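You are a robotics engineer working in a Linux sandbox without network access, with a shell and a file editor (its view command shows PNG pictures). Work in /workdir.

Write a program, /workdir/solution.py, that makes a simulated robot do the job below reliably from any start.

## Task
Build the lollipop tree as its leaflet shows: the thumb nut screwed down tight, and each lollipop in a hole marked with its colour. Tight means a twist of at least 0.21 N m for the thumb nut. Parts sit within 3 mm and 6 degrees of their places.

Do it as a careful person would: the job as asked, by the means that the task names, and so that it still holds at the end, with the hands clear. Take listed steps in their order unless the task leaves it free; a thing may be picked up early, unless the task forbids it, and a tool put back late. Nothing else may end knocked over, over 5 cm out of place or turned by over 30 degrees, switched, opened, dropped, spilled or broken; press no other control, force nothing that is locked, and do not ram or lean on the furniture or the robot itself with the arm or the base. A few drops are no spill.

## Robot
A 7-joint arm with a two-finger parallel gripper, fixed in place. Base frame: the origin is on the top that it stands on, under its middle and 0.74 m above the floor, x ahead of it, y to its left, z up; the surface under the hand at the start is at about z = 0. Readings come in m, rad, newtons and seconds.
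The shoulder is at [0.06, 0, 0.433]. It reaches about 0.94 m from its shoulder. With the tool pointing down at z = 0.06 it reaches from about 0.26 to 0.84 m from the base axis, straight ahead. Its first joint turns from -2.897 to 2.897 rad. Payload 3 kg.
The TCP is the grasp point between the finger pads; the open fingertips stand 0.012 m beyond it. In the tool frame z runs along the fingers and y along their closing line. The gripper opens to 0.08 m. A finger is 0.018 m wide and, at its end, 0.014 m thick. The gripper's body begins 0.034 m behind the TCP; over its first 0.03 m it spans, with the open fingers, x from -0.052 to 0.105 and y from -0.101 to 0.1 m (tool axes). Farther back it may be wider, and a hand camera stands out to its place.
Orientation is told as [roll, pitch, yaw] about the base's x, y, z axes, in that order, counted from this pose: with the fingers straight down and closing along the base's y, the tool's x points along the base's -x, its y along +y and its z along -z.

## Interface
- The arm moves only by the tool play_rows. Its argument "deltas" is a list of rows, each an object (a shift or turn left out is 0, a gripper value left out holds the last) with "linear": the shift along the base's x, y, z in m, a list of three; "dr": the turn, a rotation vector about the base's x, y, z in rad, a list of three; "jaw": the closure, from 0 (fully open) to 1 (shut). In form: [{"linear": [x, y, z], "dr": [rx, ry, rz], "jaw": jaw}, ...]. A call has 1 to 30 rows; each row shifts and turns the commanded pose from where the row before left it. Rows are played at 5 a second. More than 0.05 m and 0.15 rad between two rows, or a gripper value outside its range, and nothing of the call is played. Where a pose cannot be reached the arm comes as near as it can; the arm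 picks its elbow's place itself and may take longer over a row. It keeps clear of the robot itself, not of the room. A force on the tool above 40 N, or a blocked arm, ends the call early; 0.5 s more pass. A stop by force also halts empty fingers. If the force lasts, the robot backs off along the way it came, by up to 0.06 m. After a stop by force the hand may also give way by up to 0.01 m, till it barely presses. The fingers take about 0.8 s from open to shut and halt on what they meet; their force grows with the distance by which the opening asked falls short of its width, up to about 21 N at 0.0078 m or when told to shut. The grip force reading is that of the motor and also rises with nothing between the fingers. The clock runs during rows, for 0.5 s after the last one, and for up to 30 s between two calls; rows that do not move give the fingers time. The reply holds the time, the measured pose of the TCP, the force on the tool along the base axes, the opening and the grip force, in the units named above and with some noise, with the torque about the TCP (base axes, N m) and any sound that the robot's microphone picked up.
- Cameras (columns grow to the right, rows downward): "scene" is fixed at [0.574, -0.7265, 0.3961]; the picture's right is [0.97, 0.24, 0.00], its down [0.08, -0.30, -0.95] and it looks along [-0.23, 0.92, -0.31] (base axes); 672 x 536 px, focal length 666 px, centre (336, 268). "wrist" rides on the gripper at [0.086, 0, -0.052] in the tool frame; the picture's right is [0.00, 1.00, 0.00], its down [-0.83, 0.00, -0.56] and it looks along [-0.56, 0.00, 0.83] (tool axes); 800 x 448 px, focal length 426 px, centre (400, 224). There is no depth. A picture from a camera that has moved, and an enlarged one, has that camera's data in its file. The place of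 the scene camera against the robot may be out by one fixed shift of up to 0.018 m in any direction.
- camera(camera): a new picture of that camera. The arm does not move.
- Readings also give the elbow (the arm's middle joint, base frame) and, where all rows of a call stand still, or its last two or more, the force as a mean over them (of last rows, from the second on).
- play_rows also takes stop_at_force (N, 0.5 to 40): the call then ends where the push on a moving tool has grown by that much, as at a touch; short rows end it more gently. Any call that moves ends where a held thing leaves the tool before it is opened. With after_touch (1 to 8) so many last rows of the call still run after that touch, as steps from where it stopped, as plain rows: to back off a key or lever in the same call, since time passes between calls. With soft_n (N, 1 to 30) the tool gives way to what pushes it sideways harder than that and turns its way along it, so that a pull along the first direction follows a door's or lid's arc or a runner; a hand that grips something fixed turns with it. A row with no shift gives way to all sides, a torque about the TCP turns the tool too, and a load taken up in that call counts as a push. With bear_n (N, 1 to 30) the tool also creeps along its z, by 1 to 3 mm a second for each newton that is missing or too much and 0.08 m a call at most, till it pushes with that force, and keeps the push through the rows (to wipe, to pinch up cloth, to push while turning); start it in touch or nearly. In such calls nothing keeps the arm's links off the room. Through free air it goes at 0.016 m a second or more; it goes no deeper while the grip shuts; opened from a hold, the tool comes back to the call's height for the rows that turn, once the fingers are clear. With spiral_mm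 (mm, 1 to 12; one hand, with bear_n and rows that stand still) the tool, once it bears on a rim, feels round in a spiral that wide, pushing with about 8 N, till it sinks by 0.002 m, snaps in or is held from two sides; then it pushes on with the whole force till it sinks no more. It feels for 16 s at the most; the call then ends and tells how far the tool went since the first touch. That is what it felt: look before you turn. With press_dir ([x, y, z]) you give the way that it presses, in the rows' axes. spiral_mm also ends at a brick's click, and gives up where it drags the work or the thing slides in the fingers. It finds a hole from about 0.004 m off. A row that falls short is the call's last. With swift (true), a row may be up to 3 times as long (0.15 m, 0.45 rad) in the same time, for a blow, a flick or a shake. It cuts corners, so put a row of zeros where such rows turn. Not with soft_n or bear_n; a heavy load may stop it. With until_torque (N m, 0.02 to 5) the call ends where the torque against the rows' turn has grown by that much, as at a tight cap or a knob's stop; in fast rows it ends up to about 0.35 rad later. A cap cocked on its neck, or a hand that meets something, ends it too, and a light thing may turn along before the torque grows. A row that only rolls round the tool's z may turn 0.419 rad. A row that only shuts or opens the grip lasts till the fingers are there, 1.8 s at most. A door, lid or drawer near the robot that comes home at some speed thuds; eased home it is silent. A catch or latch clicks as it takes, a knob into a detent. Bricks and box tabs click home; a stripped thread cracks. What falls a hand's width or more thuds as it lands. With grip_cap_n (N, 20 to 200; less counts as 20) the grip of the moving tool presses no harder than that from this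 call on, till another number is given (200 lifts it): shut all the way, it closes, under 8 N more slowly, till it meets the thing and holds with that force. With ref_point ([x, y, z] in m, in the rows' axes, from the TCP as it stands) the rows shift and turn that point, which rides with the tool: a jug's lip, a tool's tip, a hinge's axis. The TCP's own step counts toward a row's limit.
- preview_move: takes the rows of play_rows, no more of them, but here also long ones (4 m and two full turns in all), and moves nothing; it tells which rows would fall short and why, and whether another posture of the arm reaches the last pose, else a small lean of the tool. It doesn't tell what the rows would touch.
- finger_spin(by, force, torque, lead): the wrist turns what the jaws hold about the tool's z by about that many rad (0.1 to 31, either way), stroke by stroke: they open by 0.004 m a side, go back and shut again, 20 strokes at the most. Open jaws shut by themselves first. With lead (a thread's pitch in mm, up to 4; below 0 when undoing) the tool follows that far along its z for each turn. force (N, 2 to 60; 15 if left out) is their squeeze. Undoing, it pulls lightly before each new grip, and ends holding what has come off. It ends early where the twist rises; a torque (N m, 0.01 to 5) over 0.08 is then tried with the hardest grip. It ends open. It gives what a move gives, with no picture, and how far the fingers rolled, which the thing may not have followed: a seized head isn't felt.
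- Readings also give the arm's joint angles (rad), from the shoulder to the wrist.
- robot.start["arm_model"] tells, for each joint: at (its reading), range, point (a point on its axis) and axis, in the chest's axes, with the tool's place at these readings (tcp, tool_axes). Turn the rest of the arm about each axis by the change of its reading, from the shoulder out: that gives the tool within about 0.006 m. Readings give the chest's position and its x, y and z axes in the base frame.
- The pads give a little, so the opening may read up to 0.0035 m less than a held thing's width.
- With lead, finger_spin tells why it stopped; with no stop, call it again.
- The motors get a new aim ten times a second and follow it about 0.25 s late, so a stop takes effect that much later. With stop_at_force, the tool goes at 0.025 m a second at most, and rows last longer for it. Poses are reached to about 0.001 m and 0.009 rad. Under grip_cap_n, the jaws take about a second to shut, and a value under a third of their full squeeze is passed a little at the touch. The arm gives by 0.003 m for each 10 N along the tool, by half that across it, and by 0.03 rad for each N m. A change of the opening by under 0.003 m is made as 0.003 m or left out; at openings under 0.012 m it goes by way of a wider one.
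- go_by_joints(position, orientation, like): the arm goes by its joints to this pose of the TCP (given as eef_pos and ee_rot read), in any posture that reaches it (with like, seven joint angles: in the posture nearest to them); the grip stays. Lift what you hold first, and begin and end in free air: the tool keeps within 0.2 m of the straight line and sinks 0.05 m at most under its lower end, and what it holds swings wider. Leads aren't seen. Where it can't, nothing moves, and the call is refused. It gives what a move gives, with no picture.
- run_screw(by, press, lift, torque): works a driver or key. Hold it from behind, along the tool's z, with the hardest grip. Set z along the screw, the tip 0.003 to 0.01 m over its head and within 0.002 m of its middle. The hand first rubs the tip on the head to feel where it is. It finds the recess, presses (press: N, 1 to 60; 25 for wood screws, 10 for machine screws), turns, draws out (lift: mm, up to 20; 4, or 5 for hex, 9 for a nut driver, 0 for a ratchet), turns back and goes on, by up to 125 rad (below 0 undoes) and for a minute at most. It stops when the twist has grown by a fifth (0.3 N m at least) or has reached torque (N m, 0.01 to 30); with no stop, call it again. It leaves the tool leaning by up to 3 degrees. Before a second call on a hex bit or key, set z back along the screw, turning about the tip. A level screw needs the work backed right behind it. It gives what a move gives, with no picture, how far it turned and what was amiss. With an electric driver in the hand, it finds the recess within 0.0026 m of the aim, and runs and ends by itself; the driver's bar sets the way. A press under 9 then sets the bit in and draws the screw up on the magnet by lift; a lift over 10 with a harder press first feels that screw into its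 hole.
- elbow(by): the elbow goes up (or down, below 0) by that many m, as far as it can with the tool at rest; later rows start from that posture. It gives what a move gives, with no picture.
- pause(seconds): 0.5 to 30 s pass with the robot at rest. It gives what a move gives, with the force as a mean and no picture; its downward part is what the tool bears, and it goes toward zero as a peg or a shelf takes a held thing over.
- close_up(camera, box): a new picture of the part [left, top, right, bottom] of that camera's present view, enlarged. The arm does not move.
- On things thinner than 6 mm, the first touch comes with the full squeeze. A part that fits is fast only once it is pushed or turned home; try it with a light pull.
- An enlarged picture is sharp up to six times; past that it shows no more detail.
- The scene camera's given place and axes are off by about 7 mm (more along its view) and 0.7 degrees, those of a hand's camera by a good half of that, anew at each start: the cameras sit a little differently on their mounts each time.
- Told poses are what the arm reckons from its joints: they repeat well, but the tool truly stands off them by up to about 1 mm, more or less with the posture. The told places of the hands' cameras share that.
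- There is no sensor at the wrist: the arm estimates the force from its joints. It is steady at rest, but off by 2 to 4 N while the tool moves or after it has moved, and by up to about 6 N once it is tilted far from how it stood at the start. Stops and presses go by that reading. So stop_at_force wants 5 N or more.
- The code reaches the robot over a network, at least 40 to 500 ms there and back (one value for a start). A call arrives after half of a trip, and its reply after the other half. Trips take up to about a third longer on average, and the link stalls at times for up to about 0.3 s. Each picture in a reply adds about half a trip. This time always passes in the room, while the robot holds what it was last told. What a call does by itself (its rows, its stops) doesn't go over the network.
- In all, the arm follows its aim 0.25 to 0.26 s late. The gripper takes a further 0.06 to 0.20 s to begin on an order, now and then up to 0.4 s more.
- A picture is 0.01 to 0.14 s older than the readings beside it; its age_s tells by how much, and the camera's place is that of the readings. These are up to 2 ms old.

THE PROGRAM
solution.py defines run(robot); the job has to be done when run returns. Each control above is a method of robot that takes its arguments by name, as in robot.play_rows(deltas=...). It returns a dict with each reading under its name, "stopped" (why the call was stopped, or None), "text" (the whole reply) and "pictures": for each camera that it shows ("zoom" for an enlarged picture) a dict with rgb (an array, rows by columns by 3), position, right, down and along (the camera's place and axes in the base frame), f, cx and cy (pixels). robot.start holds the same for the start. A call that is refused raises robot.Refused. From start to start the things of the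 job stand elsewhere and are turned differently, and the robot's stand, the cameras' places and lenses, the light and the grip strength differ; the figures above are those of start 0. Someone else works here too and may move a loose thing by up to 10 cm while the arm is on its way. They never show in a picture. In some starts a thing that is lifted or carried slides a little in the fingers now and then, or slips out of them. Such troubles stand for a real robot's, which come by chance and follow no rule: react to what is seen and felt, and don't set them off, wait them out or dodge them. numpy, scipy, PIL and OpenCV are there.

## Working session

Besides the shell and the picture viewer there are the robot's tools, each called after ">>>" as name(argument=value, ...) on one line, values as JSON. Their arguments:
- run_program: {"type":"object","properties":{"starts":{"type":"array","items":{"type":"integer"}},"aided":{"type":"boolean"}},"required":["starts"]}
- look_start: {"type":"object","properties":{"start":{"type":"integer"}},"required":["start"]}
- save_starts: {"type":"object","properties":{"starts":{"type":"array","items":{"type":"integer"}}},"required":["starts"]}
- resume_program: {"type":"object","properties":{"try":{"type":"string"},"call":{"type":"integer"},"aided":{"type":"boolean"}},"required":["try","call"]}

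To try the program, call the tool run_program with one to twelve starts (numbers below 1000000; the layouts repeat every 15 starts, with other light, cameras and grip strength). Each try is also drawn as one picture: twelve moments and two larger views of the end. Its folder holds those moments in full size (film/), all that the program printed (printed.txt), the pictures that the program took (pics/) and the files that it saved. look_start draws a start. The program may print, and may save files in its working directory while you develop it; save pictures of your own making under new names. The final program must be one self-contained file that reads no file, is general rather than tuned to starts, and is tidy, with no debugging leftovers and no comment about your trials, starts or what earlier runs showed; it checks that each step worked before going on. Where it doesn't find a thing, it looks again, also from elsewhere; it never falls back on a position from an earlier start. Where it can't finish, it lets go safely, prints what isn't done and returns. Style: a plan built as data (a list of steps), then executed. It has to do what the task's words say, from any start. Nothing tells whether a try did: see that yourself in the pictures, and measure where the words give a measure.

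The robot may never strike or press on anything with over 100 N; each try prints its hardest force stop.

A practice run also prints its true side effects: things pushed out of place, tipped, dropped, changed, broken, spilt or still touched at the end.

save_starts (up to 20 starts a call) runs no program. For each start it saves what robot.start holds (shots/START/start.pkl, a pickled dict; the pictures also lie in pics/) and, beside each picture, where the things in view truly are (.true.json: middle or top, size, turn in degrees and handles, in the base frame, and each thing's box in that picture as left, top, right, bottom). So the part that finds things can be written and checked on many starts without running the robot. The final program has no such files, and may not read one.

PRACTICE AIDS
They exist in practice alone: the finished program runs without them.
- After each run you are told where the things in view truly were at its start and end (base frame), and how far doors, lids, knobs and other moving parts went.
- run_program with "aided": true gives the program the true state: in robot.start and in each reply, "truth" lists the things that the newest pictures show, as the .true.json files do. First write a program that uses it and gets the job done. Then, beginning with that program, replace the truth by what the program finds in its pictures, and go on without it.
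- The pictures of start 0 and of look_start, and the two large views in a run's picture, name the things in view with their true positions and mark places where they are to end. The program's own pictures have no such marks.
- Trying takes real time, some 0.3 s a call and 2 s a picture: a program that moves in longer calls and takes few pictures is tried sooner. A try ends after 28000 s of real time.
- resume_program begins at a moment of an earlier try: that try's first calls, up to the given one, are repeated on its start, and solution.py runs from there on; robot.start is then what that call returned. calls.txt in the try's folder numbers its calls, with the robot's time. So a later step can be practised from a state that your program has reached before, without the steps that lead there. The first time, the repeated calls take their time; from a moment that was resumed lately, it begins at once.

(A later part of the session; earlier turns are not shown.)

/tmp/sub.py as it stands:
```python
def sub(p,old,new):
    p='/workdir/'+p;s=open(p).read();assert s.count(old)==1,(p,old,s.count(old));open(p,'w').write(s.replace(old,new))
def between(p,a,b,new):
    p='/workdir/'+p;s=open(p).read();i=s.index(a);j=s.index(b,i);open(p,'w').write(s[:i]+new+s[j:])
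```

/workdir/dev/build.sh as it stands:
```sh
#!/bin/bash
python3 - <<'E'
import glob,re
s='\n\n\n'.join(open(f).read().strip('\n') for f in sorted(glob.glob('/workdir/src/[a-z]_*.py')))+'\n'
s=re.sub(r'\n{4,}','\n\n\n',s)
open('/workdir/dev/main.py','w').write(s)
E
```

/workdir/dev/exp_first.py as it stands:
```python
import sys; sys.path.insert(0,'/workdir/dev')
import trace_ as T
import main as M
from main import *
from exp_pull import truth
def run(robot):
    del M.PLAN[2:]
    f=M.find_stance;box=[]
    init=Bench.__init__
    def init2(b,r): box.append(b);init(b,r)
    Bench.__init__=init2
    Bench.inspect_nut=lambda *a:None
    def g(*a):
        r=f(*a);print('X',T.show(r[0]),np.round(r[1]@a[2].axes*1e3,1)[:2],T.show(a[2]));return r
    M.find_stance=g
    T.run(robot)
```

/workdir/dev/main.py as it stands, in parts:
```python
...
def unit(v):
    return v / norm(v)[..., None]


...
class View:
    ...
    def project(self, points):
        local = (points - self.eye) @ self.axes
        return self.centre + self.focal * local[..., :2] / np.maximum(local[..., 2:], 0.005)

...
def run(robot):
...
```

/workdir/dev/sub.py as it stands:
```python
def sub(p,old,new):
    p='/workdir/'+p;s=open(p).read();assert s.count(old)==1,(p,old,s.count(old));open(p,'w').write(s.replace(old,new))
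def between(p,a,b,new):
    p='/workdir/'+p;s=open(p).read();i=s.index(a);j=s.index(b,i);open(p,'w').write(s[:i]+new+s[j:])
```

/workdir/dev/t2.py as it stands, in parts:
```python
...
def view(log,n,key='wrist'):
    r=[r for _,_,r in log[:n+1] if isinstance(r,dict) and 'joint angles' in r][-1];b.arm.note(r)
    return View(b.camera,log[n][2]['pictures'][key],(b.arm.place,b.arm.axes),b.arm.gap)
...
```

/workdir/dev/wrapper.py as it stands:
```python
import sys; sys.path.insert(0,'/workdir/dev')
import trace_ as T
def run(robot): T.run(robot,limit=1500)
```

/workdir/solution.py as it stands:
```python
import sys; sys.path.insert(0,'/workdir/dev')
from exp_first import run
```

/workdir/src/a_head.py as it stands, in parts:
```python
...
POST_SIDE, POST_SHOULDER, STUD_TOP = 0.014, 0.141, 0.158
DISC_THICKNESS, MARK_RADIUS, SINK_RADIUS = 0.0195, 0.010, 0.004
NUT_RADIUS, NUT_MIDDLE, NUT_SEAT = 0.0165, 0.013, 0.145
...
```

```bash
cd /workdir/dev; grep -n "\brun\b" ../src/e_things.py; python3 - <<'EOF'
from sub import *
sub('src/a_head.py',"DISC_THICKNESS, MARK_RADIUS, SINK_RADIUS = 0.0195, 0.010, 0.004","DISC_THICKNESS, MARK_RADIUS = 0.0195, 0.010")
EOF
cat ../src/e_things.py
```

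```text
240:        run = unit(view.project(self.tip) - view.project(middles[0]))
241:        across = np.array([run[1], -run[0]])
243:        found = super().outlines(view) + [("tone", points, np.repeat([across, -across, run], [10, 10, 6], 0))]


# ---------------------------------------------------------------- the things

FLAT, FLAT_TURNING, FREE, UPRIGHT, ANYHOW = (0, 1), (0, 1, 5), (0, 1, 2), (0, 1, 2, 5), (0, 1, 2, 3, 4, 5)


def circle(radius, z=0.0, count=32):
    return radius * heading(np.linspace(0, 2 * np.pi, count, endpoint=False)) + z * UP


@dataclass(eq=False)
class Thing:
    """A rigid thing: its pose, the convex patches of colour that it shows, and the room that it takes."""
    name: str
    place: np.ndarray
    axes: np.ndarray
    slides = FLAT  # the ways in which a picture can show it to have moved on the table
    radius = 0.047  # of the patch of table that it needs

    @property
    def title(self):
        return self.name

    @property
    def yaw(self):
        return bearing(self.axes[:, 0])

    def world(self, points):
        return self.place + points @ self.axes.T

    def moved(self, place, axes):
        """The thing after a change of frame."""
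        return replace(self, place=place + axes @ self.place, axes=axes @ self.axes)

    def seen_from(self, place, axes):
        return self.moved(-place @ axes, axes.T)

    def shifted(self, shift):
        return replace(self, place=self.place + shift)

    def pointing(self, axis):
        return replace(self, axes=rz(bearing(axis)) @ ry(np.arccos(np.clip(axis[2], -1, 1))))

    def taken_as(self, kind):
        return kind(self.name, self.place, self.axes)

    def drum(self, radius, bottom, top):
        return self.place[0], self.place[1], radius, self.place[2] + bottom, self.place[2] + top

    def rings(self, *rings):
        """Rings of balls round its axis, each given by its height, its radius and the balls' radius."""
        return np.vstack([balls_at(self.world(circle(radius, z, int(radius / 0.0019) + 1)), size)
                          for z, radius, size in rings])

    def outlines(self, view):
        return [(colour, *outline(view, points)) for colour, points in self.patches(view)
                if view.depth(points).min() > 0.02]


class Post(Thing):
    """The square post with its stud, by itself."""

    def patches(self, view):
        return [("not any orange", self.world(circle(POST_SIDE / np.sqrt(2), POST_SHOULDER, 4) @ rz(np.pi / 4)))]

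    def shape(self):
        return Shape(drums=[self.drum(0.01, 0, NUT_SEAT), self.drum(0.004, 0, STUD_TOP)],
                     balls=self.rings((STUD_TOP - 0.003, 0, 0.005),
                                      *((z, 0, 0.01) for z in np.arange(POST_SHOULDER, 0.04, -0.014))))


class Foot(Post):
    radius = FOOT_RADIUS

    def patches(self, view):
        rim = np.vstack([circle(FOOT_RADIUS, z, 40) for z in (0.001, FOOT_THICKNESS - 0.004)])
        return [("orange", self.world(rim))]

    def shape(self):
        drums = [self.drum(FOOT_RADIUS, 0, FOOT_THICKNESS), self.drum(COLLAR_RADIUS, 0, COLLAR_TOP)]
        rim = self.rings((FOOT_THICKNESS - 0.003, FOOT_RADIUS - 0.003, 0.003))
        return super().shape() + Shape(drums=drums, balls=rim)


class Tier(Thing):
    slides = FLAT_TURNING

    @property
    def kind(self):
        return TIERS[self.name]

    @property
    def radius(self):
        return self.kind.radius

    def holes(self):
        return [(colour, self.world(self.kind.ring * heading(angle) + DISC_THICKNESS * UP))
                for colour, angle in self.kind.marks]

    def patches(self, view):
        return [(colour, hole + circle(MARK_RADIUS, count=24) @ self.axes.T) for colour, hole in self.holes()]

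    def shape(self):
        kind, size = self.kind, DISC_THICKNESS / 4
        balls = self.rings((size, kind.radius - size, 1.3 * size), (3 * size, kind.radius - size, 1.3 * size),
                           (2 * size, 0.55 * kind.radius, 2 * size), (kind.height - 0.003, kind.hub - 0.003, 0.004))
        return Shape(drums=[self.drum(kind.radius, 0, DISC_THICKNESS), self.drum(kind.hub, 0, kind.height)],
                     balls=balls)


class GlossyTier(Tier):
    """A tier from near by and at a slant, where glare may wash its marks out."""

    def patches(self, view):
        return [(f"{colour} tint", points) for colour, points in super().patches(view)]


class WholeTier(GlossyTier):
    """A tier in the hand, where the rim of its disc can be measured too."""

    def patches(self, view):
        rim = np.vstack([circle(self.kind.radius, z, 30) for z in (0.0005, DISC_THICKNESS)])
        return super().patches(view) + [("tone", self.world(rim))]


class Nut(Thing):
    """Its place is the mouth of its bore, and its z runs to its closed top."""

    @property
    def middle(self):
        return self.world(NUT_MIDDLE * UP)

    @property
    def hull(self):
        return self.world(np.vstack([circle(*ring, 24) for ring in NUT_PROFILE]))

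    @property
    def upright(self):
        return self.axes[2, 2] > np.cos(rad(20))

    def resting_on(self, spot):
        return self.shifted(spot - at_height(self.middle, self.hull[:, 2].min()))

    def leaning(self, leans):
        """The nut on the same spot, leaning by each of the angles (degrees) to all sides."""
        spot = at_height(self.middle, self.hull[:, 2].min())
        return [replace(self, axes=rz(way) @ ry(rad(lean))).resting_on(spot)
                for lean in leans for way in spins(45 if lean % 180 else 360)]

    def patches(self, view):
        return [("amber", self.hull)]

    def shape(self):
        return Shape(balls=balls_at(self.middle, NUT_RADIUS))


class WholeNut(Nut):
    """The nut in an enlarged picture, where its bore shows too if it faces the camera."""

    def patches(self, view):
        facing = unit(self.place - view.eye) @ self.axes[:, 2] > 0.3
        return [("yellow tint", self.hull)] + [("shade", self.world(circle(BORE_RADIUS, count=24)))] * int(facing)


class Block(Thing):
    slides = FLAT_TURNING

    @property
    def box(self):
        half = np.array([BLOCK_LENGTH, BLOCK_WIDTHS[self.name], BLOCK_HEIGHT]) / 2
        return self.place + half[2] * UP, half, self.axes

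    def holes(self):
        rows = (np.arange(BLOCK_PITCH / 2 - half, half, BLOCK_PITCH) for half in self.box[1][:2])
        return self.world(np.column_stack(grid(*rows, [BLOCK_HEIGHT])))

    def patches(self, view):
        return [("wood", box_edges(self.box, 1.0))]

    def shape(self):
        edged = Shape.edged(self.box)
        return Shape(edged.boxes, balls=edged.balls[edged.balls[:, 2] > 0.01])


class Lollipop(Thing):
    """Named by its colour; its place is the head's middle and its z runs down the stick."""

    @property
    def title(self):
        return f"{self.name} lollipop"

    @property
    def stick(self):
        return self.axes[:, 2]

    @property
    def tip(self):
        return self.place + STICK_REACH * self.stick

    @property
    def shank(self):
        """The middle of the part of the stick that goes into a hole."""
        return self.tip - 0.011 * self.stick

    @property
    def upright(self):
        return self.stick[2] < -0.75

    def patches(self, view):
        sight = self.place - view.eye
        shrink = 1 - (HEAD_RADIUS / norm(sight)) ** 2
        rim = circle(HEAD_RADIUS * np.sqrt(max(shrink, 0))) @ (swing(view.axes[:, 2], unit(sight)) @ view.axes).T
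        return [(self.name, view.eye + shrink * sight + rim)]

    def shape(self):
        along = np.concatenate([[0, 0.017, 0.0235], np.linspace(0.033, STICK_REACH - STICK_RADIUS, 7)])
        sizes = [BELT_RADIUS, 0.0035, 0.0058] + [STICK_RADIUS] * 7
        return Shape(balls=balls_at(self.place + along[:, None] * self.stick, sizes))


class WrappedHead(Lollipop):
    """A lollipop's head from near by, with the flared twist of its wrapper."""

    def patches(self, view):
        return super().patches(view) + [(self.name, self.world(np.vstack([circle(*ring, 16) for ring in TWIST])))]


class WholeLollipop(WrappedHead):
    """A lollipop from near by, where the sides and the end of its stick can be measured too."""
    slides = FLAT_TURNING

    def outlines(self, view):
        sight = unit(self.tip - view.eye)
        side = unit(np.cross(self.stick, sight))
        front = np.cross(self.stick, side) * np.sign(self.stick @ sight)
        middles = self.place + np.linspace(0.035, STICK_REACH - 0.004, 10)[:, None] * self.stick
        end = self.tip + STICK_RADIUS * (0.9 * front + np.linspace(-0.45, 0.45, 6)[:, None] * side)
        points = np.vstack([middles + STICK_RADIUS * side, middles - STICK_RADIUS * side, end])
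        run = unit(view.project(self.tip) - view.project(middles[0]))
        across = np.array([run[1], -run[0]])
        across *= np.sign(across @ (view.project(self.tip + 0.001 * side) - view.project(self.tip)))
        found = super().outlines(view) + [("tone", points, np.repeat([across, -across, run], [10, 10, 6], 0))]
        beside = [norm(np.cross(unit(p - view.eye), self.place - view.eye)) > 0.95 * HEAD_RADIUS for _, p, _ in found]
        return [(colour, p[shown], normals[shown]) for (colour, p, normals), shown in zip(found, beside) if shown.any()]


# ---------------------------------------------------------------- fitting things to their outlines

WIDE, NEAR, FINE = (0.01, 0.006, 0.003, 0.0015), (0.004, 0.0025, 0.0015, 0.001), (0.0015, 0.001, 0.0007)


def outline(view, points):
    """Points round the outline of a convex patch, and the outward direction of each in the picture."""
    pixels, count = view.project(points), max(len(points), 40 * (len(points) < 16))
    corners = cv2.convexHull(np.float32(pixels), returnPoints=False).ravel()
    corners = np.append(corners, corners[0])
    sides = np.diff(pixels[corners], axis=0)
    walked = np.concatenate([[0], np.cumsum(norm(sides) + 1e-9)])
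    where = np.interp((np.arange(count) + 0.5) / count * walked[-1], walked, np.arange(len(walked)))
    k, share = where.astype(int), (where % 1)[:, None]
    return (points[corners[k]] * (1 - share) + points[corners[k + 1]] * share,
            unit(sides[k] @ [[0, -1], [1, 0]] + 1e-12))


def edge_offsets(view, thing, reach):
    """Where the thing's outline should be, the pixels it moves per metre, and how far off it is (nan: not there)."""
    found = [np.zeros((0, 7))]
    for colour, points, normals in thing.outlines(view):
        pixels, depths = view.project(points), np.maximum(view.depth(points), 0.02)
        width = max(1.5, reach * view.focal / depths.mean())
        step = max(0.5, width / 16)
        offsets = step * np.arange(-int(width / step) - 4, int(width / step) + 5)
        line = pixels[:, None] + offsets[:, None] * normals[:, None]
        summed = np.cumsum(view.at(colour, line), 1)
        inner, outer = (summed[:, 4:-4] - summed[:, :-8]) / 4, (summed[:, 8:] - summed[:, 4:-4]) / 4
        contrast = norm(inner - outer) if colour == "tone" else inner - outer
        rows, best = np.arange(len(line)), (contrast * (1 - 0.3 * np.abs(offsets[4:-4]) / width)).argmax(1)
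        graded = colour == "tone" or colour in TINTS
        edge = offsets[4:-4][best] + step * (0.5 if graded else 4 * (inner + outer)[rows, best] - 3.5)
        edge[contrast[rows, best] < (0.07 if graded else 0.6)] = np.nan
        local = np.column_stack([normals * view.focal, -((pixels - view.centre) * normals).sum(1)])
        near = pixels[:, None] + np.array([-2, 0, 2])[:, None] * normals[:, None]
        visible = (view.at("open", near).min(1) > 0.99) & (view.at("open", line[rows, best + 8]) > 0.99)
        found.append(np.column_stack([points, local @ view.axes.T / depths[:, None], edge])[visible])
    found = np.vstack(found)
    return found[:, :3], found[:, 3:6], found[:, 6]


def edge_equations(view, thing, reach):
    """For each edge found: how a shift, a turn and a swelling of the thing move it, its offset and its scale."""
    points, slopes, offsets = edge_offsets(view, thing, reach)
    points, slopes, offsets = (a[np.isfinite(offsets)] for a in (points, slopes, offsets))
    return (np.column_stack([slopes, np.cross(points - thing.place, slopes), norm(slopes)]), offsets,
            np.maximum(1.2, 0.5 * reach * norm(slopes)), points)


def robust_solve(matrix, offsets, scales, priors, start):
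    """Least squares that ignores offsets far beyond their scale; the priors say how large the unknowns may be."""
    offsets, solution = offsets + matrix @ start, start
    for widen in (4, 3, 2, 1.5, 1, 1):
        weights = np.maximum(0, 1 - ((offsets - matrix @ solution) / (widen * scales)) ** 2) ** 2
        weighted = matrix.T * weights / (0.4 * scales) ** 2
        solution = np.linalg.solve(weighted @ matrix + np.diag(np.asarray(priors) ** -2.0), weighted @ offsets)
    return solution


def nudged(thing, freedoms, amounts):
    change = np.zeros(6)
    change[list(freedoms)] = amounts
    return replace(thing, place=thing.place + change[:3], axes=turned(change[3:]) @ thing.axes)


def fit(thing, views, freedoms, reaches=NEAR, doubt=(0.01, 0.2)):
    """The thing moved, in the given freedoms and by about doubt (metres, radians), onto its outline in the views."""
    priors = np.append(np.repeat(doubt, 3)[list(freedoms)], 0.00025)
    change, fitted = np.zeros(len(priors)), thing
    for reach in reaches:
        matrix, offsets, scales, _ = map(np.concatenate, zip(*(edge_equations(v, fitted, reach) for v in views)))
        change = robust_solve(matrix[:, [*freedoms, 6]], offsets, scales, priors, np.append(change[:-1], 0))
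        fitted = nudged(thing, freedoms, change[:-1])
    return fitted


def support(thing, view, room=None, reach=0.0015):
    """How many points of the thing's outline a view confirms, and how many it ought to show."""
    points, _, offsets = edge_offsets(view, thing, reach)
    if room is not None and len(points):
        offsets = offsets[~room.hides(view.eye, points)]
    return np.array([np.isfinite(offsets).sum(), len(offsets)])


def confirmed(thing, views, room=None, share=0.5, least=12):
    """Whether the views that ought to show the thing do so."""
    counts = sum(support(thing, view, room) for view in views)
    return counts[0] >= max(least, share * counts[1])


def calibrate(camera, things, views, reaches):
    """Finds the camera's errors of mounting and the table's level from things that stood still in the views."""
    for reach in reaches:
        starts = np.cumsum([7 + 3 * len(views)] + [len(freedoms) + 1 for _, freedoms in things])
        equations = []
        for (j, view), (k, (thing, freedoms)) in product(enumerate(views), enumerate(things)):
            matrix, offsets, scales, points = edge_equations(view, thing, reach)
            block, slopes = np.zeros((len(offsets), starts[-1])), matrix[:, :3]
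            block[:, :3] = -slopes @ view.told[1]
            block[:, 3:6] = -np.cross(points - view.eye, slopes) @ view.told[1]
            block[:, 6] = -slopes[:, 2]
            block[:, 7 + 3 * j:10 + 3 * j] = -slopes
            block[:, starts[k]:starts[k + 1]] = matrix[:, [*freedoms, 6]]
            equations.append((block, offsets, scales))
        priors = [0.005] * 3 + [0.01] * 3 + [0.0007] + [0.00025] * 3 * len(views)
        priors += [prior for _, freedoms in things for prior in [0.1] * len(freedoms) + [0.0003]]
        change = robust_solve(*map(np.concatenate, zip(*equations)), priors, np.zeros(starts[-1]))
        camera.shift, camera.turn = camera.shift + change[:3], turned(change[3:6]) @ camera.turn
        camera.level += change[6]
        things = [(nudged(thing, freedoms, change[starts[k]:starts[k + 1] - 1]), freedoms)
                  for k, (thing, freedoms) in enumerate(things)]
```

```bash
cd /workdir/dev; python3 - <<'EOF'
from sub import *
sub('src/e_things.py',"""        run = unit(view.project(self.tip) - view.project(middles[0]))
        across = np.array([run[1], -run[0]])""","""        along = unit(view.project(self.tip) - view.project(middles[0]))
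        across = np.array([along[1], -along[0]])""")
sub('src/e_things.py',"[across, -across, run]","[across, -across, along]")
EOF
./build.sh; python3 lint.py; awk 'length>120' main.py; cp main.py ../solution.py; wc ../solution.py; cat ev.sh
```

```text
unused tops ['run']
dups []
shadow move ['shift']
shadow shifted ['shift']
unused local patches ['view']
unused local patches ['view']
unused local patches ['view']
unused local patches ['view']
unused local patches ['view']
shadow follow_tree ['shift']
undefined []
  2650  14776 124246 ../solution.py
#!/bin/bash
# events of a run
for d in /workdir/runs/$1*; do [ -f $d/trace.txt ] && mv $d/trace.txt $d/printed.txt; echo "## $(basename $d): $(grep -c '^   #' $d/printed.txt) calls, $(grep -c '^> shift @' $d/printed.txt) shifts, $(grep -c '^> survey' $d/printed.txt) surveys, $(grep '^< press_down' $d/printed.txt | awk '$3>0.0075' | wc -l) misses"
awk '/^   # /{n=$2} /looking again|^Not done|^The tree|Error|Traceback|KeyboardInt/{print "   @" n, $0}' $d/printed.txt | cut -c1-200; done
```

>>> run_program(starts=[60,104])

```text
start 60: the program ran to its end; ended at 1155 s after 557 calls; force stops 0; side effects: none; picture: runs/038_start60/film.png
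truly, at the start (base frame, m): lollipop tree foot middle [0.272, 0.173, 0.079], turned -45.0 degrees; large tier middle [0.064, 0.315, 0.03], turned -45.0 degrees; small tier middle [0.203, -0.059, 0.025], turned -157.0 degrees; red lollipop middle [0.632, -0.08, 0.008], turned 28.0 degrees; yellow lollipop middle [0.344, 0.286, 0.008], turned -159.0 degrees; red lollipop middle [0.345, -0.156, 0.008], turned -81.0 degrees; yellow lollipop middle [0.51, -0.15, 0.008], turned 44.0 degrees; red lollipop middle [0.394, 0.211, 0.008], turned 43.0 degrees; yellow lollipop middle [0.489, 0.144, 0.008], turned 15.0 degrees; red lollipop middle [0.177, 0.521, 0.008], turned -8.0 degrees; yellow lollipop middle [0.349, -0.064, 0.008], turned 78.0 degrees; green lollipop middle [0.677, 0.106, 0.008], turned -80.0 degrees; green lollipop middle [0.442, -0.105, 0.008], turned -7.0 degrees; green lollipop middle [0.56, 0.087, 0.008], turned 175.0 degrees; green lollipop middle [0.484, 0.208, 0.011], turned -75.0 degrees; thumb nut middle [0.262, 0.029, 0.013], turned 29.0 degrees
truly, at the end (base frame, m): lollipop tree foot middle [0.35, 0.168, 0.079], turned -56.0 degrees; large tier middle [0.35, 0.168, 0.065], turned -56.0 degrees; small tier middle [0.35, 0.168, 0.12], turned 124.0 degrees; red lollipop middle [0.415, 0.212, 0.085], turned 0.0 degrees; yellow lollipop middle [0.364, 0.246, 0.085], turned 45.0 degrees; red lollipop middle [0.391, 0.103, 0.085], turned -81.0 degrees; yellow lollipop middle [0.425, 0.154, 0.085], turned -53.0 degrees; red lollipop middle [0.309, 0.232, 0.085], turned 90.0 degrees; yellow lollipop middle [0.273, 0.184, 0.085], turned 157.0 degrees; red lollipop middle [0.288, 0.124, 0.085], turned -104.0 degrees; yellow lollipop middle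 [0.335, 0.09, 0.085], turned -90.0 degrees; green lollipop middle [0.359, 0.206, 0.145], turned 52.0 degrees; green lollipop middle [0.314, 0.174, 0.145], turned 9.0 degrees; green lollipop middle [0.388, 0.159, 0.145], turned -8.0 degrees; green lollipop middle [0.34, 0.131, 0.145], turned -104.0 degrees; thumb nut middle [0.35, 0.168, 0.158], turned 52.0 degrees
the thumb nut screwed down: the large tier is not where it was; looking again
The tree is built.

start 104: the program ran to its end; ended at 1506 s after 633 calls; force stops 1, the hardest at 40 N; side effects: none; picture: runs/038_start104/film.png
truly, at the start (base frame, m): lollipop tree foot middle [0.354, 0.098, 0.079], turned -25.0 degrees; large tier middle [0.498, 0.265, 0.03], turned -145.0 degrees; small tier middle [0.222, -0.05, 0.025], turned 20.0 degrees; red lollipop middle [0.278, -0.288, 0.052], turned -17.0 degrees; yellow lollipop middle [0.795, 0.243, 0.008], turned 46.0 degrees; red lollipop middle [0.435, -0.26, 0.008], turned -124.0 degrees; yellow lollipop middle [0.381, -0.362, 0.008], turned -103.0 degrees; red lollipop middle [0.507, -0.146, 0.008], turned -120.0 degrees; yellow lollipop middle [0.488, -0.174, 0.008], turned -107.0 degrees; red lollipop middle [0.795, 0.065, 0.008], turned -12.0 degrees; yellow lollipop middle [0.334, -0.424, 0.008], turned 155.0 degrees; green lollipop middle [0.446, -0.067, 0.008], turned -11.0 degrees; green lollipop middle [0.118, -0.197, 0.008], turned -62.0 degrees; green lollipop middle [0.524, 0.019, 0.008], turned 26.0 degrees; green lollipop middle [0.591, -0.07, 0.008], turned -36.0 degrees; thumb nut middle [0.384, -0.286, 0.013], turned 123.0 degrees
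truly, at the end (base frame, m): lollipop tree foot middle [0.454, 0.099, 0.079], turned -24.0 degrees; large tier middle [0.454, 0.099, 0.065], turned 156.0 degrees; small tier middle [0.454, 0.098, 0.12], turned -24.0 degrees; red lollipop middle [0.385, 0.128, 0.085], turned -20.0 degrees; yellow lollipop middle [0.38, 0.07, 0.085], turned -120.0 degrees; red lollipop middle [0.421, 0.027, 0.085], turned -127.0 degrees; yellow lollipop middle [0.482, 0.025, 0.085], turned -105.0 degrees; red lollipop middle [0.525, 0.066, 0.085], turned -30.0 degrees; yellow lollipop middle [0.528, 0.126, 0.085], turned 22.0 degrees; red lollipop middle [0.483, 0.172, 0.085], turned 75.0 degrees; yellow lollipop middle [0.426, 0.173, 0.085], turned 75.0 degrees; green lollipop middle [0.469, 0.062, 0.145], turned -45.0 degrees; green lollipop middle [0.491, 0.111, 0.145], turned 178.0 degrees; green lollipop middle [0.441, 0.136, 0.145], turned 82.0 degrees; green lollipop middle [0.419, 0.085, 0.145], turned 35.0 degrees; thumb nut middle [0.454, 0.099, 0.158], turned -88.0 degrees
the lollipops out of the blocks: the red lollipop is not where it was; looking again
room round the foot: the green lollipop is not where it was; looking again
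green lollipop 4 in its hole: the green lollipop is not where it was; looking again
The tree is built.
```

View /workdir/runs/038_start104/film.png

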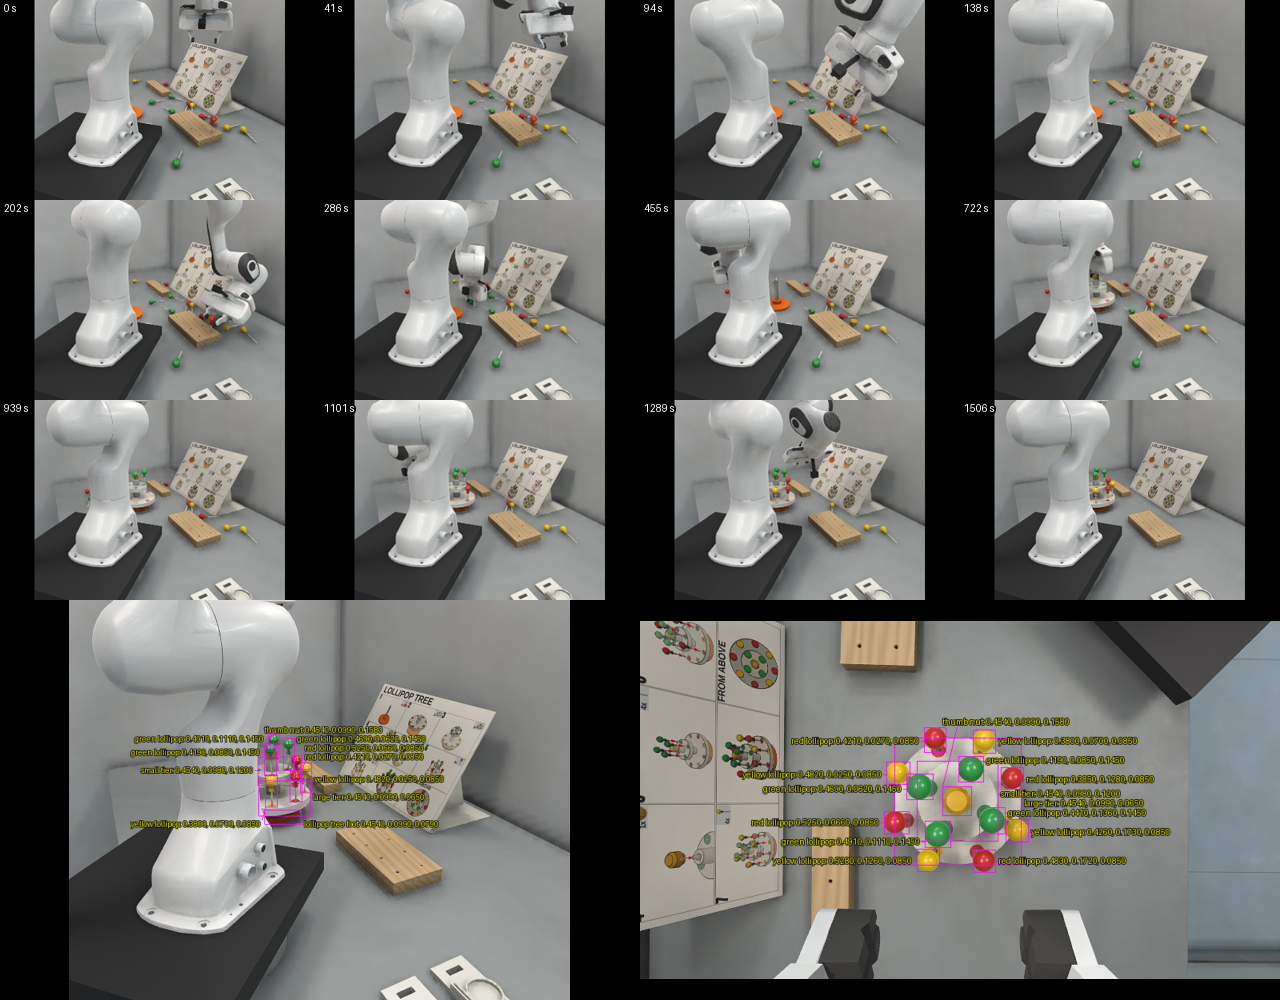

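```bash
cd /workdir; ls runs/038_start104; head -5 runs/038_start104/calls.txt; grep -n -i "stop" runs/038_start104/calls.txt | grep -v stop_at_force | head
```

```text
calls.txt
film
film.png
pics
printed.txt
solution.py
1 1.4 s play_rows
2 4.0 s go_by_joints
3 6.8 s go_by_joints
4 7.3 s camera
5 10.6 s go_by_joints
```

```bash
cd /workdir; cp dev/main.py dev/good_038.py; cp dev/wrapper.py solution.py
```

```text
(no output)
```

>>> run_program(starts=[61,62,63,64,65,66,67,68,69,70,71,72])

```text
start 61: the simulator could not run this start; take another

start 62: the program ran to its end; ended at 1250 s after 493 calls; force stops 0; side effects: none; picture: runs/039_start62/film.png
truly, at the start (base frame, m): lollipop tree foot middle [0.282, -0.205, 0.079], turned -92.0 degrees; large tier middle [0.243, 0.0, 0.03], turned -86.0 degrees; small tier middle [0.068, -0.19, 0.025], turned 150.0 degrees; red lollipop middle [0.491, -0.568, 0.008], turned -101.0 degrees; yellow lollipop middle [0.376, 0.188, 0.009], turned 62.0 degrees; red lollipop middle [0.05, -0.489, 0.008], turned -78.0 degrees; yellow lollipop middle [0.124, -0.342, 0.008], turned -39.0 degrees; red lollipop middle [0.313, -0.316, 0.008], turned 49.0 degrees; yellow lollipop middle [0.19, -0.341, 0.008], turned -47.0 degrees; red lollipop middle [0.447, 0.074, 0.008], turned 36.0 degrees; yellow lollipop middle [0.35, -0.66, 0.008], turned 179.0 degrees; green lollipop middle [0.177, -0.473, 0.008], turned 24.0 degrees; green lollipop middle [0.259, -0.402, 0.009], turned 52.0 degrees; green lollipop middle [0.431, -0.444, 0.009], turned -83.0 degrees; green lollipop middle [0.417, -0.219, 0.009], turned 146.0 degrees; thumb nut middle [0.022, -0.323, 0.013], turned 121.0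 degrees
truly, at the end (base frame, m): lollipop tree foot middle [0.303, -0.283, 0.079], turned -107.0 degrees; large tier middle [0.304, -0.283, 0.065], turned -107.0 degrees; small tier middle [0.303, -0.283, 0.12], turned 163.0 degrees; red lollipop middle [0.281, -0.359, 0.085], turned -113.0 degrees; yellow lollipop middle [0.373, -0.245, 0.085], turned 51.0 degrees; red lollipop middle [0.325, -0.21, 0.085], turned 38.0 degrees; yellow lollipop middle [0.237, -0.32, 0.085], turned 173.0 degrees; red lollipop middle [0.228, -0.262, 0.085], turned -157.0 degrees; yellow lollipop middle [0.265, -0.216, 0.085], turned 120.0 degrees; red lollipop middle [0.378, -0.308, 0.085], turned -53.0 degrees; yellow lollipop middle [0.341, -0.349, 0.085], turned -67.0 degrees; green lollipop middle [0.323, -0.319, 0.145], turned -91.0 degrees; green lollipop middle [0.268, -0.302, 0.145], turned -135.0 degrees; green lollipop middle [0.339, -0.266, 0.145], turned -23.0 degrees; green lollipop middle [0.287, -0.247, 0.145], turned 90.0 degrees; thumb nut middle [0.303, -0.283, 0.158], turned -157.0 degrees
The tree is built.

start 63: the program ran to its end; ended at 1375 s after 621 calls; force stops 0; side effects: none; picture: runs/039_start63/film.png
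truly, at the start (base frame, m): lollipop tree foot middle [0.317, -0.159, 0.079], turned 35.0 degrees; large tier middle [0.244, 0.176, 0.03], turned -45.0 degrees; small tier middle [0.506, -0.278, 0.025], turned -118.0 degrees; red lollipop middle [0.513, -0.049, 0.009], turned -94.0 degrees; yellow lollipop middle [0.17, 0.371, 0.009], turned -104.0 degrees; red lollipop middle [0.526, 0.156, 0.008], turned 68.0 degrees; yellow lollipop middle [0.622, 0.021, 0.008], turned 74.0 degrees; red lollipop middle [0.374, 0.079, 0.008], turned -24.0 degrees; yellow lollipop middle [0.781, -0.092, 0.008], turned -177.0 degrees; red lollipop middle [0.422, 0.032, 0.008], turned 112.0 degrees; yellow lollipop middle [0.432, -0.051, 0.008], turned -95.0 degrees; green lollipop middle [0.79, -0.205, 0.008], turned -163.0 degrees; green lollipop middle [0.495, 0.111, 0.008], turned 34.0 degrees; green lollipop middle [0.681, -0.259, 0.008], turned -28.0 degrees; green lollipop middle [0.487, 0.007, 0.008], turned 57.0 degrees; thumb nut middle [0.271, -0.028, 0.013], turned 75.0 degrees
truly, at the end (base frame, m): lollipop tree foot middle [0.436, -0.16, 0.079], turned 35.0 degrees; large tier middle [0.435, -0.161, 0.065], turned -55.0 degrees; small tier middle [0.436, -0.16, 0.12], turned -55.0 degrees; red lollipop middle [0.497, -0.117, 0.085], turned 30.0 degrees; yellow lollipop middle [0.449, -0.082, 0.085], turned 97.0 degrees; red lollipop middle [0.482, -0.225, 0.085], turned -15.0 degrees; yellow lollipop middle [0.511, -0.174, 0.085], turned -31.0 degrees; red lollipop middle [0.392, -0.098, 0.085], turned 120.0 degrees; yellow lollipop middle [0.422, -0.239, 0.085], turned -63.0 degrees; red lollipop middle [0.37, -0.206, 0.085], turned 50.0 degrees; yellow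 lollipop middle [0.361, -0.149, 0.085], turned -147.0 degrees; green lollipop middle [0.475, -0.168, 0.145], turned 8.0 degrees; green lollipop middle [0.431, -0.196, 0.145], turned -105.0 degrees; green lollipop middle [0.4, -0.153, 0.145], turned 7.0 degrees; green lollipop middle [0.444, -0.124, 0.145], turned -23.0 degrees; thumb nut middle [0.436, -0.16, 0.158], turned 110.0 degrees
The tree is built.

start 64: the simulator could not run this start; take another

start 65: the program ran to its end; ended at 1296 s after 526 calls; force stops 0; side effects: none; picture: runs/039_start65/film.png
truly, at the start (base frame, m): lollipop tree foot middle [0.455, 0.004, 0.079], turned 127.0 degrees; large tier middle [0.246, 0.094, 0.03], turned -33.0 degrees; small tier middle [0.468, -0.397, 0.025], turned -68.0 degrees; red lollipop middle [0.869, -0.178, 0.008], turned -26.0 degrees; yellow lollipop middle [0.539, 0.083, 0.008], turned -64.0 degrees; red lollipop middle [0.649, -0.034, 0.008], turned 47.0 degrees; yellow lollipop middle [0.354, -0.241, 0.008], turned -53.0 degrees; red lollipop middle [0.311, -0.127, 0.008], turned -120.0 degrees; yellow lollipop middle [0.802, -0.264, 0.008], turned 10.0 degrees; red lollipop middle [0.183, 0.355, 0.008], turned 176.0 degrees; yellow lollipop middle [0.503, -0.098, 0.008], turned 65.0 degrees; green lollipop middle [0.794, -0.168, 0.008], turned -44.0 degrees; green lollipop middle [0.581, -0.337, 0.008], turned -84.0 degrees; green lollipop middle [0.726, -0.098, 0.009], turned 12.0 degrees; green lollipop middle [0.377, 0.358, 0.009], turned -106.0 degrees; thumb nut middle [0.495, -0.265, 0.013], turned 17.0 degrees
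truly, at the end (base frame, m): lollipop tree foot middle [0.455, 0.004, 0.079], turned 127.0 degrees; large tier middle [0.455, 0.005, 0.065], turned -143.0 degrees; small tier middle [0.455, 0.004, 0.12], turned -143.0 degrees; red lollipop middle [0.409, 0.064, 0.085], turned 98.0 degrees; yellow lollipop middle [0.377, 0.015, 0.085], turned -173.0 degrees; red lollipop middle [0.499, -0.057, 0.085], turned -79.0 degrees; yellow lollipop middle [0.446, -0.07, 0.085], turned -90.0 degrees; red lollipop middle [0.519, 0.05, 0.085], turned -8.0 degrees; yellow lollipop middle [0.532, -0.008, 0.085], turned -67.0 degrees; red lollipop middle [0.396, -0.044, 0.085], turned -135.0 degrees; yellow lollipop middle [0.466, 0.079, 0.085], turned 112.0 degrees; green lollipop middle [0.458, 0.041, 0.145], turned 120.0 degrees; green lollipop middle [0.419, 0.008, 0.145], turned -60.0 degrees; green lollipop middle [0.453, -0.033, 0.145], turned -39.0 degrees; green lollipop middle [0.491, -0.002, 0.145], turned -139.0 degrees; thumb nut middle [0.455, 0.004, 0.158], turned 45.0 degrees
The tree is built.

start 66: the simulator could not run this start; take another

start 67: the program ran to its end; ended at 1289 s after 500 calls; force stops 0; side effects: none; picture: runs/039_start67/film.png
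truly, at the start (base frame, m): lollipop tree foot middle [0.395, 0.091, 0.079], turned 52.0 degrees; large tier middle [0.609, 0.202, 0.03], turned -132.0 degrees; red lollipop middle [0.289, -0.335, 0.008], turned -74.0 degrees; yellow lollipop middle [0.647, -0.047, 0.008], turned -68.0 degrees; red lollipop middle [0.259, -0.075, 0.008], turned -143.0 degrees; yellow lollipop middle [0.181, -0.155, 0.008], turned -119.0 degrees; red lollipop middle [0.593, -0.088, 0.008], turned -162.0 degrees; yellow lollipop middle [0.487, -0.105, 0.008], turned 57.0 degrees; red lollipop middle [0.833, 0.225, 0.008], turned -7.0 degrees; yellow lollipop middle [0.442, -0.027, 0.008], turned -75.0 degrees; green lollipop middle [0.08, -0.218, 0.008], turned 36.0 degrees; green lollipop middle [0.432, -0.227, 0.009], turned -105.0 degrees; green lollipop middle [0.402, -0.104, 0.008], turned 3.0 degrees; green lollipop middle [0.524, -0.061, 0.008], turned 4.0 degrees; thumb nut middle [0.317, -0.42, 0.013], turned 65.0 degrees; wide lollipop block middle [0.322, -0.209, 0.014], turned -135.0 degrees
truly, at the end (base frame, m): lollipop tree foot middle [0.454, 0.09, 0.079], turned 52.0 degrees; large tier middle [0.455, 0.09, 0.065], turned 142.0 degrees; small tier middle [0.454, 0.09, 0.12], turned -128.0 degrees; red lollipop middle [0.504, 0.152, 0.085], turned 15.0 degrees; yellow lollipop middle [0.533, 0.098, 0.085], turned 0.0 degrees; red lollipop middle [0.393, 0.14, 0.085], turned 135.0 degrees; yellow lollipop middle [0.446, 0.166, 0.085], turned 135.0 degrees; red lollipop middle [0.407, 0.027, 0.085], turned -151.0 degrees; yellow lollipop middle [0.463, 0.011, 0.085], turned -120.0 degrees; red lollipop middle [0.517, 0.041, 0.085], turned -15.0 degrees;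 yellow lollipop middle [0.376, 0.082, 0.085], turned -180.0 degrees; green lollipop middle [0.461, 0.053, 0.145], turned -44.0 degrees; green lollipop middle [0.494, 0.095, 0.145], turned 13.0 degrees; green lollipop middle [0.414, 0.086, 0.145], turned -15.0 degrees; green lollipop middle [0.451, 0.13, 0.145], turned 37.0 degrees; thumb nut middle [0.454, 0.09, 0.158], turned -68.0 degrees
The tree is built.

start 68: the program ran to its end; ended at 3722 s after 1430 calls; force stops 0; side effects: lol yellow is still touched; picture: runs/039_start68/film.png
truly, at the start (base frame, m): lollipop tree foot middle [0.408, -0.03, 0.079], turned -49.0 degrees; large tier middle [0.257, 0.131, 0.03], turned -58.0 degrees; small tier middle [0.483, -0.198, 0.025], turned 135.0 degrees; red lollipop middle [0.525, 0.054, 0.008], turned 112.0 degrees; yellow lollipop middle [0.151, 0.36, 0.008], turned 96.0 degrees; red lollipop middle [0.332, -0.173, 0.008], turned -117.0 degrees; yellow lollipop middle [0.523, 0.107, 0.008], turned -7.0 degrees; red lollipop middle [0.394, 0.412, 0.008], turned 154.0 degrees; yellow lollipop middle [0.829, -0.08, 0.008], turned 1.0 degrees; red lollipop middle [0.208, 0.307, 0.008], turned 75.0 degrees; yellow lollipop middle [0.693, -0.003, 0.008], turned 35.0 degrees; green lollipop middle [0.615, 0.048, 0.008], turned 92.0 degrees; green lollipop middle [0.763, -0.244, 0.009], turned -127.0 degrees; green lollipop middle [0.557, -0.141, 0.009], turned -62.0 degrees; green lollipop middle [0.478, 0.184, 0.009], turned 40.0 degrees; thumb nut middle [0.548, -0.367, 0.013], turned 77.0 degrees
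truly, at the end (base frame, m): lollipop tree foot middle [0.408, -0.031, 0.079], turned -49.0 degrees; large tier middle [0.408, -0.031, 0.065], turned -49.0 degrees; small tier middle [0.408, -0.031, 0.12], turned 130.0 degrees; red lollipop middle [0.357, 0.03, 0.085], turned 89.0 degrees; yellow lollipop middle [0.151, 0.36, 0.008], turned 96.0 degrees; red lollipop middle [0.348, -0.083, 0.085], turned -97.0 degrees; yellow lollipop middle [0.367, 0.242, 0.209], turned 158.0 degrees; red lollipop middle [0.467, 0.019, 0.085], turned 30.0 degrees; yellow lollipop middle [0.829, -0.08, 0.008], turned 1.0 degrees; red lollipop middle [0.458, -0.089, 0.085], turned -53.0 degrees; yellow lollipop middle [0.693, -0.003, 0.008], turned 35.0 degrees; green lollipop middle [0.447, -0.036, 0.145], turned -9.0 degrees; green lollipop middle [0.413, 0.009, 0.145], turned -150.0 degrees; green lollipop middle [0.371, -0.026, 0.145], turned -22.0 degrees; green lollipop middle [0.404, -0.071, 0.145], turned -30.0 degrees; thumb nut middle [0.408, -0.031, 0.158], turned 145.0 degrees
RecursionError: maximum recursion depth exceeded

start 69: the simulator could not run this start; take another

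start 70: the program ran to its end; ended at 1572 s after 674 calls; force stops 0; side effects: none; picture: runs/039_start70/film.png
truly, at the start (base frame, m): lollipop tree foot middle [0.421, 0.016, 0.079], turned -48.0 degrees; large tier middle [0.234, 0.145, 0.03], turned -40.0 degrees; small tier middle [0.265, -0.109, 0.025], turned 34.0 degrees; red lollipop middle [0.705, -0.033, 0.008], turned -49.0 degrees; yellow lollipop middle [0.155, 0.302, 0.008], turned -112.0 degrees; red lollipop middle [0.431, -0.321, 0.008], turned -53.0 degrees; yellow lollipop middle [0.795, -0.073, 0.008], turned -176.0 degrees; red lollipop middle [0.495, -0.1, 0.008], turned -56.0 degrees; yellow lollipop middle [0.747, -0.118, 0.008], turned -138.0 degrees; red lollipop middle [0.268, 0.404, 0.008], turned 163.0 degrees; yellow lollipop middle [0.736, -0.274, 0.008], turned 34.0 degrees; green lollipop middle [0.543, -0.267, 0.009], turned -60.0 degrees; green lollipop middle [0.488, 0.154, 0.009], turned 146.0 degrees; green lollipop middle [0.442, -0.204, 0.009], turned -120.0 degrees; green lollipop middle [0.551, 0.074, 0.009], turned -122.0 degrees; thumb nut middle [0.636, 0.045, 0.013], turned 34.0 degrees
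truly, at the end (base frame, m): lollipop tree foot middle [0.489, 0.032, 0.079], turned -49.0 degrees; large tier middle [0.489, 0.032, 0.065], turned -139.0 degrees; small tier middle [0.489, 0.032, 0.12], turned 41.0 degrees; red lollipop middle [0.549, 0.085, 0.085], turned 30.0 degrees; yellow lollipop middle [0.494, 0.109, 0.085], turned 90.0 degrees; red lollipop middle [0.437, 0.089, 0.085], turned 142.0 degrees; yellow lollipop middle [0.568, 0.027, 0.085], turned -7.0 degrees; red lollipop middle [0.431, -0.021, 0.085], turned -135.0 degrees; yellow lollipop middle [0.414, 0.039, 0.085], turned 173.0 degrees; red lollipop middle [0.542, -0.027, 0.085], turned -53.0 degrees; yellow lollipop middle [0.484, -0.043, 0.085], turned -127.0 degrees; green lollipop middle [0.492, 0.072, 0.145], turned 69.0 degrees; green lollipop middle [0.489, -0.007, 0.145], turned -159.0 degrees; green lollipop middle [0.453, 0.033, 0.145], turned 155.0 degrees; green lollipop middle [0.527, 0.032, 0.145], turned -110.0 degrees; thumb nut middle [0.489, 0.032, 0.158], turned 118.0 degrees
The tree is built.

start 71: the program ran to its end; ended at 1319 s after 510 calls; force stops 0; side effects: none; picture: runs/039_start71/film.png
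truly, at the start (base frame, m): lollipop tree foot middle [0.289, -0.264, 0.079], turned -79.0 degrees; large tier middle [0.293, -0.036, 0.03], turned -80.0 degrees; small tier middle [0.114, -0.422, 0.025], turned -131.0 degrees; red lollipop middle [0.133, -0.582, 0.009], turned 141.0 degrees; yellow lollipop middle [0.527, 0.096, 0.008], turned 128.0 degrees; red lollipop middle [0.267, -0.397, 0.008], turned -86.0 degrees; yellow lollipop middle [0.535, -0.543, 0.008], turned -72.0 degrees; red lollipop middle [0.412, -0.27, 0.008], turned -18.0 degrees; yellow lollipop middle [0.465, -0.403, 0.008], turned -56.0 degrees; red lollipop middle [0.547, -0.004, 0.008], turned -49.0 degrees; yellow lollipop middle [0.245, -0.475, 0.008], turned -114.0 degrees; green lollipop middle [0.255, -0.668, 0.008], turned -130.0 degrees; green lollipop middle [0.317, -0.504, 0.031], turned -70.0 degrees; green lollipop middle [0.435, -0.63, 0.009], turned 46.0 degrees; green lollipop middle [0.467, -0.24, 0.009], turned 106.0 degrees; thumb nut middle [0.108, -0.307, 0.013], turned -142.0 degrees
truly, at the end (base frame, m): lollipop tree foot middle [0.328, -0.333, 0.079], turned -79.0 degrees; large tier middle [0.328, -0.334, 0.065], turned -169.0 degrees; small tier middle [0.329, -0.334, 0.12], turned -79.0 degrees; red lollipop middle [0.342, -0.412, 0.085], turned 54.0 degrees; yellow lollipop middle [0.394, -0.376, 0.085], turned -60.0 degrees; red lollipop middle [0.406, -0.32, 0.085], turned 22.0 degrees; yellow lollipop middle [0.285, -0.398, 0.085], turned -127.0 degrees; red lollipop middle [0.25, -0.348, 0.085], turned -152.0 degrees; yellow lollipop middle [0.372, -0.27, 0.085], turned 90.0 degrees; red lollipop middle [0.314, -0.26, 0.085], turned 104.0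 degrees; yellow lollipop middle [0.263, -0.288, 0.085], turned 150.0 degrees; green lollipop middle [0.353, -0.302, 0.145], turned 0.0 degrees; green lollipop middle [0.298, -0.314, 0.145], turned -23.0 degrees; green lollipop middle [0.358, -0.354, 0.145], turned 99.0 degrees; green lollipop middle [0.308, -0.367, 0.145], turned -135.0 degrees; thumb nut middle [0.328, -0.333, 0.158], turned 152.0 degrees
The tree is built.

start 72: the simulator could not run this start; take another
```

```bash
cd /workdir; dev/ev.sh 039
```

```text
## 039_start61: 0 calls, 0 shifts, 0 surveys, 0 misses
## 039_start62: 493 calls, 7 shifts, 2 surveys, 1 misses
   @493 The tree is built.
## 039_start63: 621 calls, 7 shifts, 3 surveys, 17 misses
   @79 room round the foot: the red lollipop is not where it was; looking again
   @621 The tree is built.
## 039_start64: 0 calls, 0 shifts, 0 surveys, 0 misses
## 039_start65: 526 calls, 3 shifts, 5 surveys, 4 misses
   @108 the thumb nut screwed down: the nut is not where it was; looking again
   @250 green lollipop 4 in its hole: the green lollipop is not where it was; looking again
   @373 red lollipop 4 in its hole: there is no way to fit the red lollipop; looking again
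   @526 The tree is built.
## 039_start66: 0 calls, 0 shifts, 0 surveys, 0 misses
## 039_start67: 500 calls, 7 shifts, 2 surveys, 1 misses
   @500 The tree is built.
## 039_start68: 1430 calls, 8 shifts, 3 surveys, 1 misses
   @201 green lollipop 3 in its hole: the green lollipop is not where it was; looking again
   @369 red lollipop 4 in its hole: there is no free way; looking again
   @1430    # 1430 go_by_joints {} t3722 Traceback (most recent call last):
   @1430 RecursionError: maximum recursion depth exceeded
## 039_start69: 0 calls, 0 shifts, 0 surveys, 0 misses
## 039_start70: 674 calls, 9 shifts, 6 surveys, 10 misses
   @50 room round the foot: the green lollipop is not where it was; looking again
   @88 room round the foot: the green lollipop is not where it was; looking again
   @140 room round the foot: the green lollipop is not where it was; looking again
   @181 the foot within reach: the foot is not where it was; looking again
   @674 The tree is built.
## 039_start71: 510 calls, 7 shifts, 3 surveys, 3 misses
   @265 green lollipop 4 in its hole: the green lollipop is not where it was; looking again
   @510 The tree is built.
## 039_start72: 0 calls, 0 shifts, 0 surveys, 0 misses
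```

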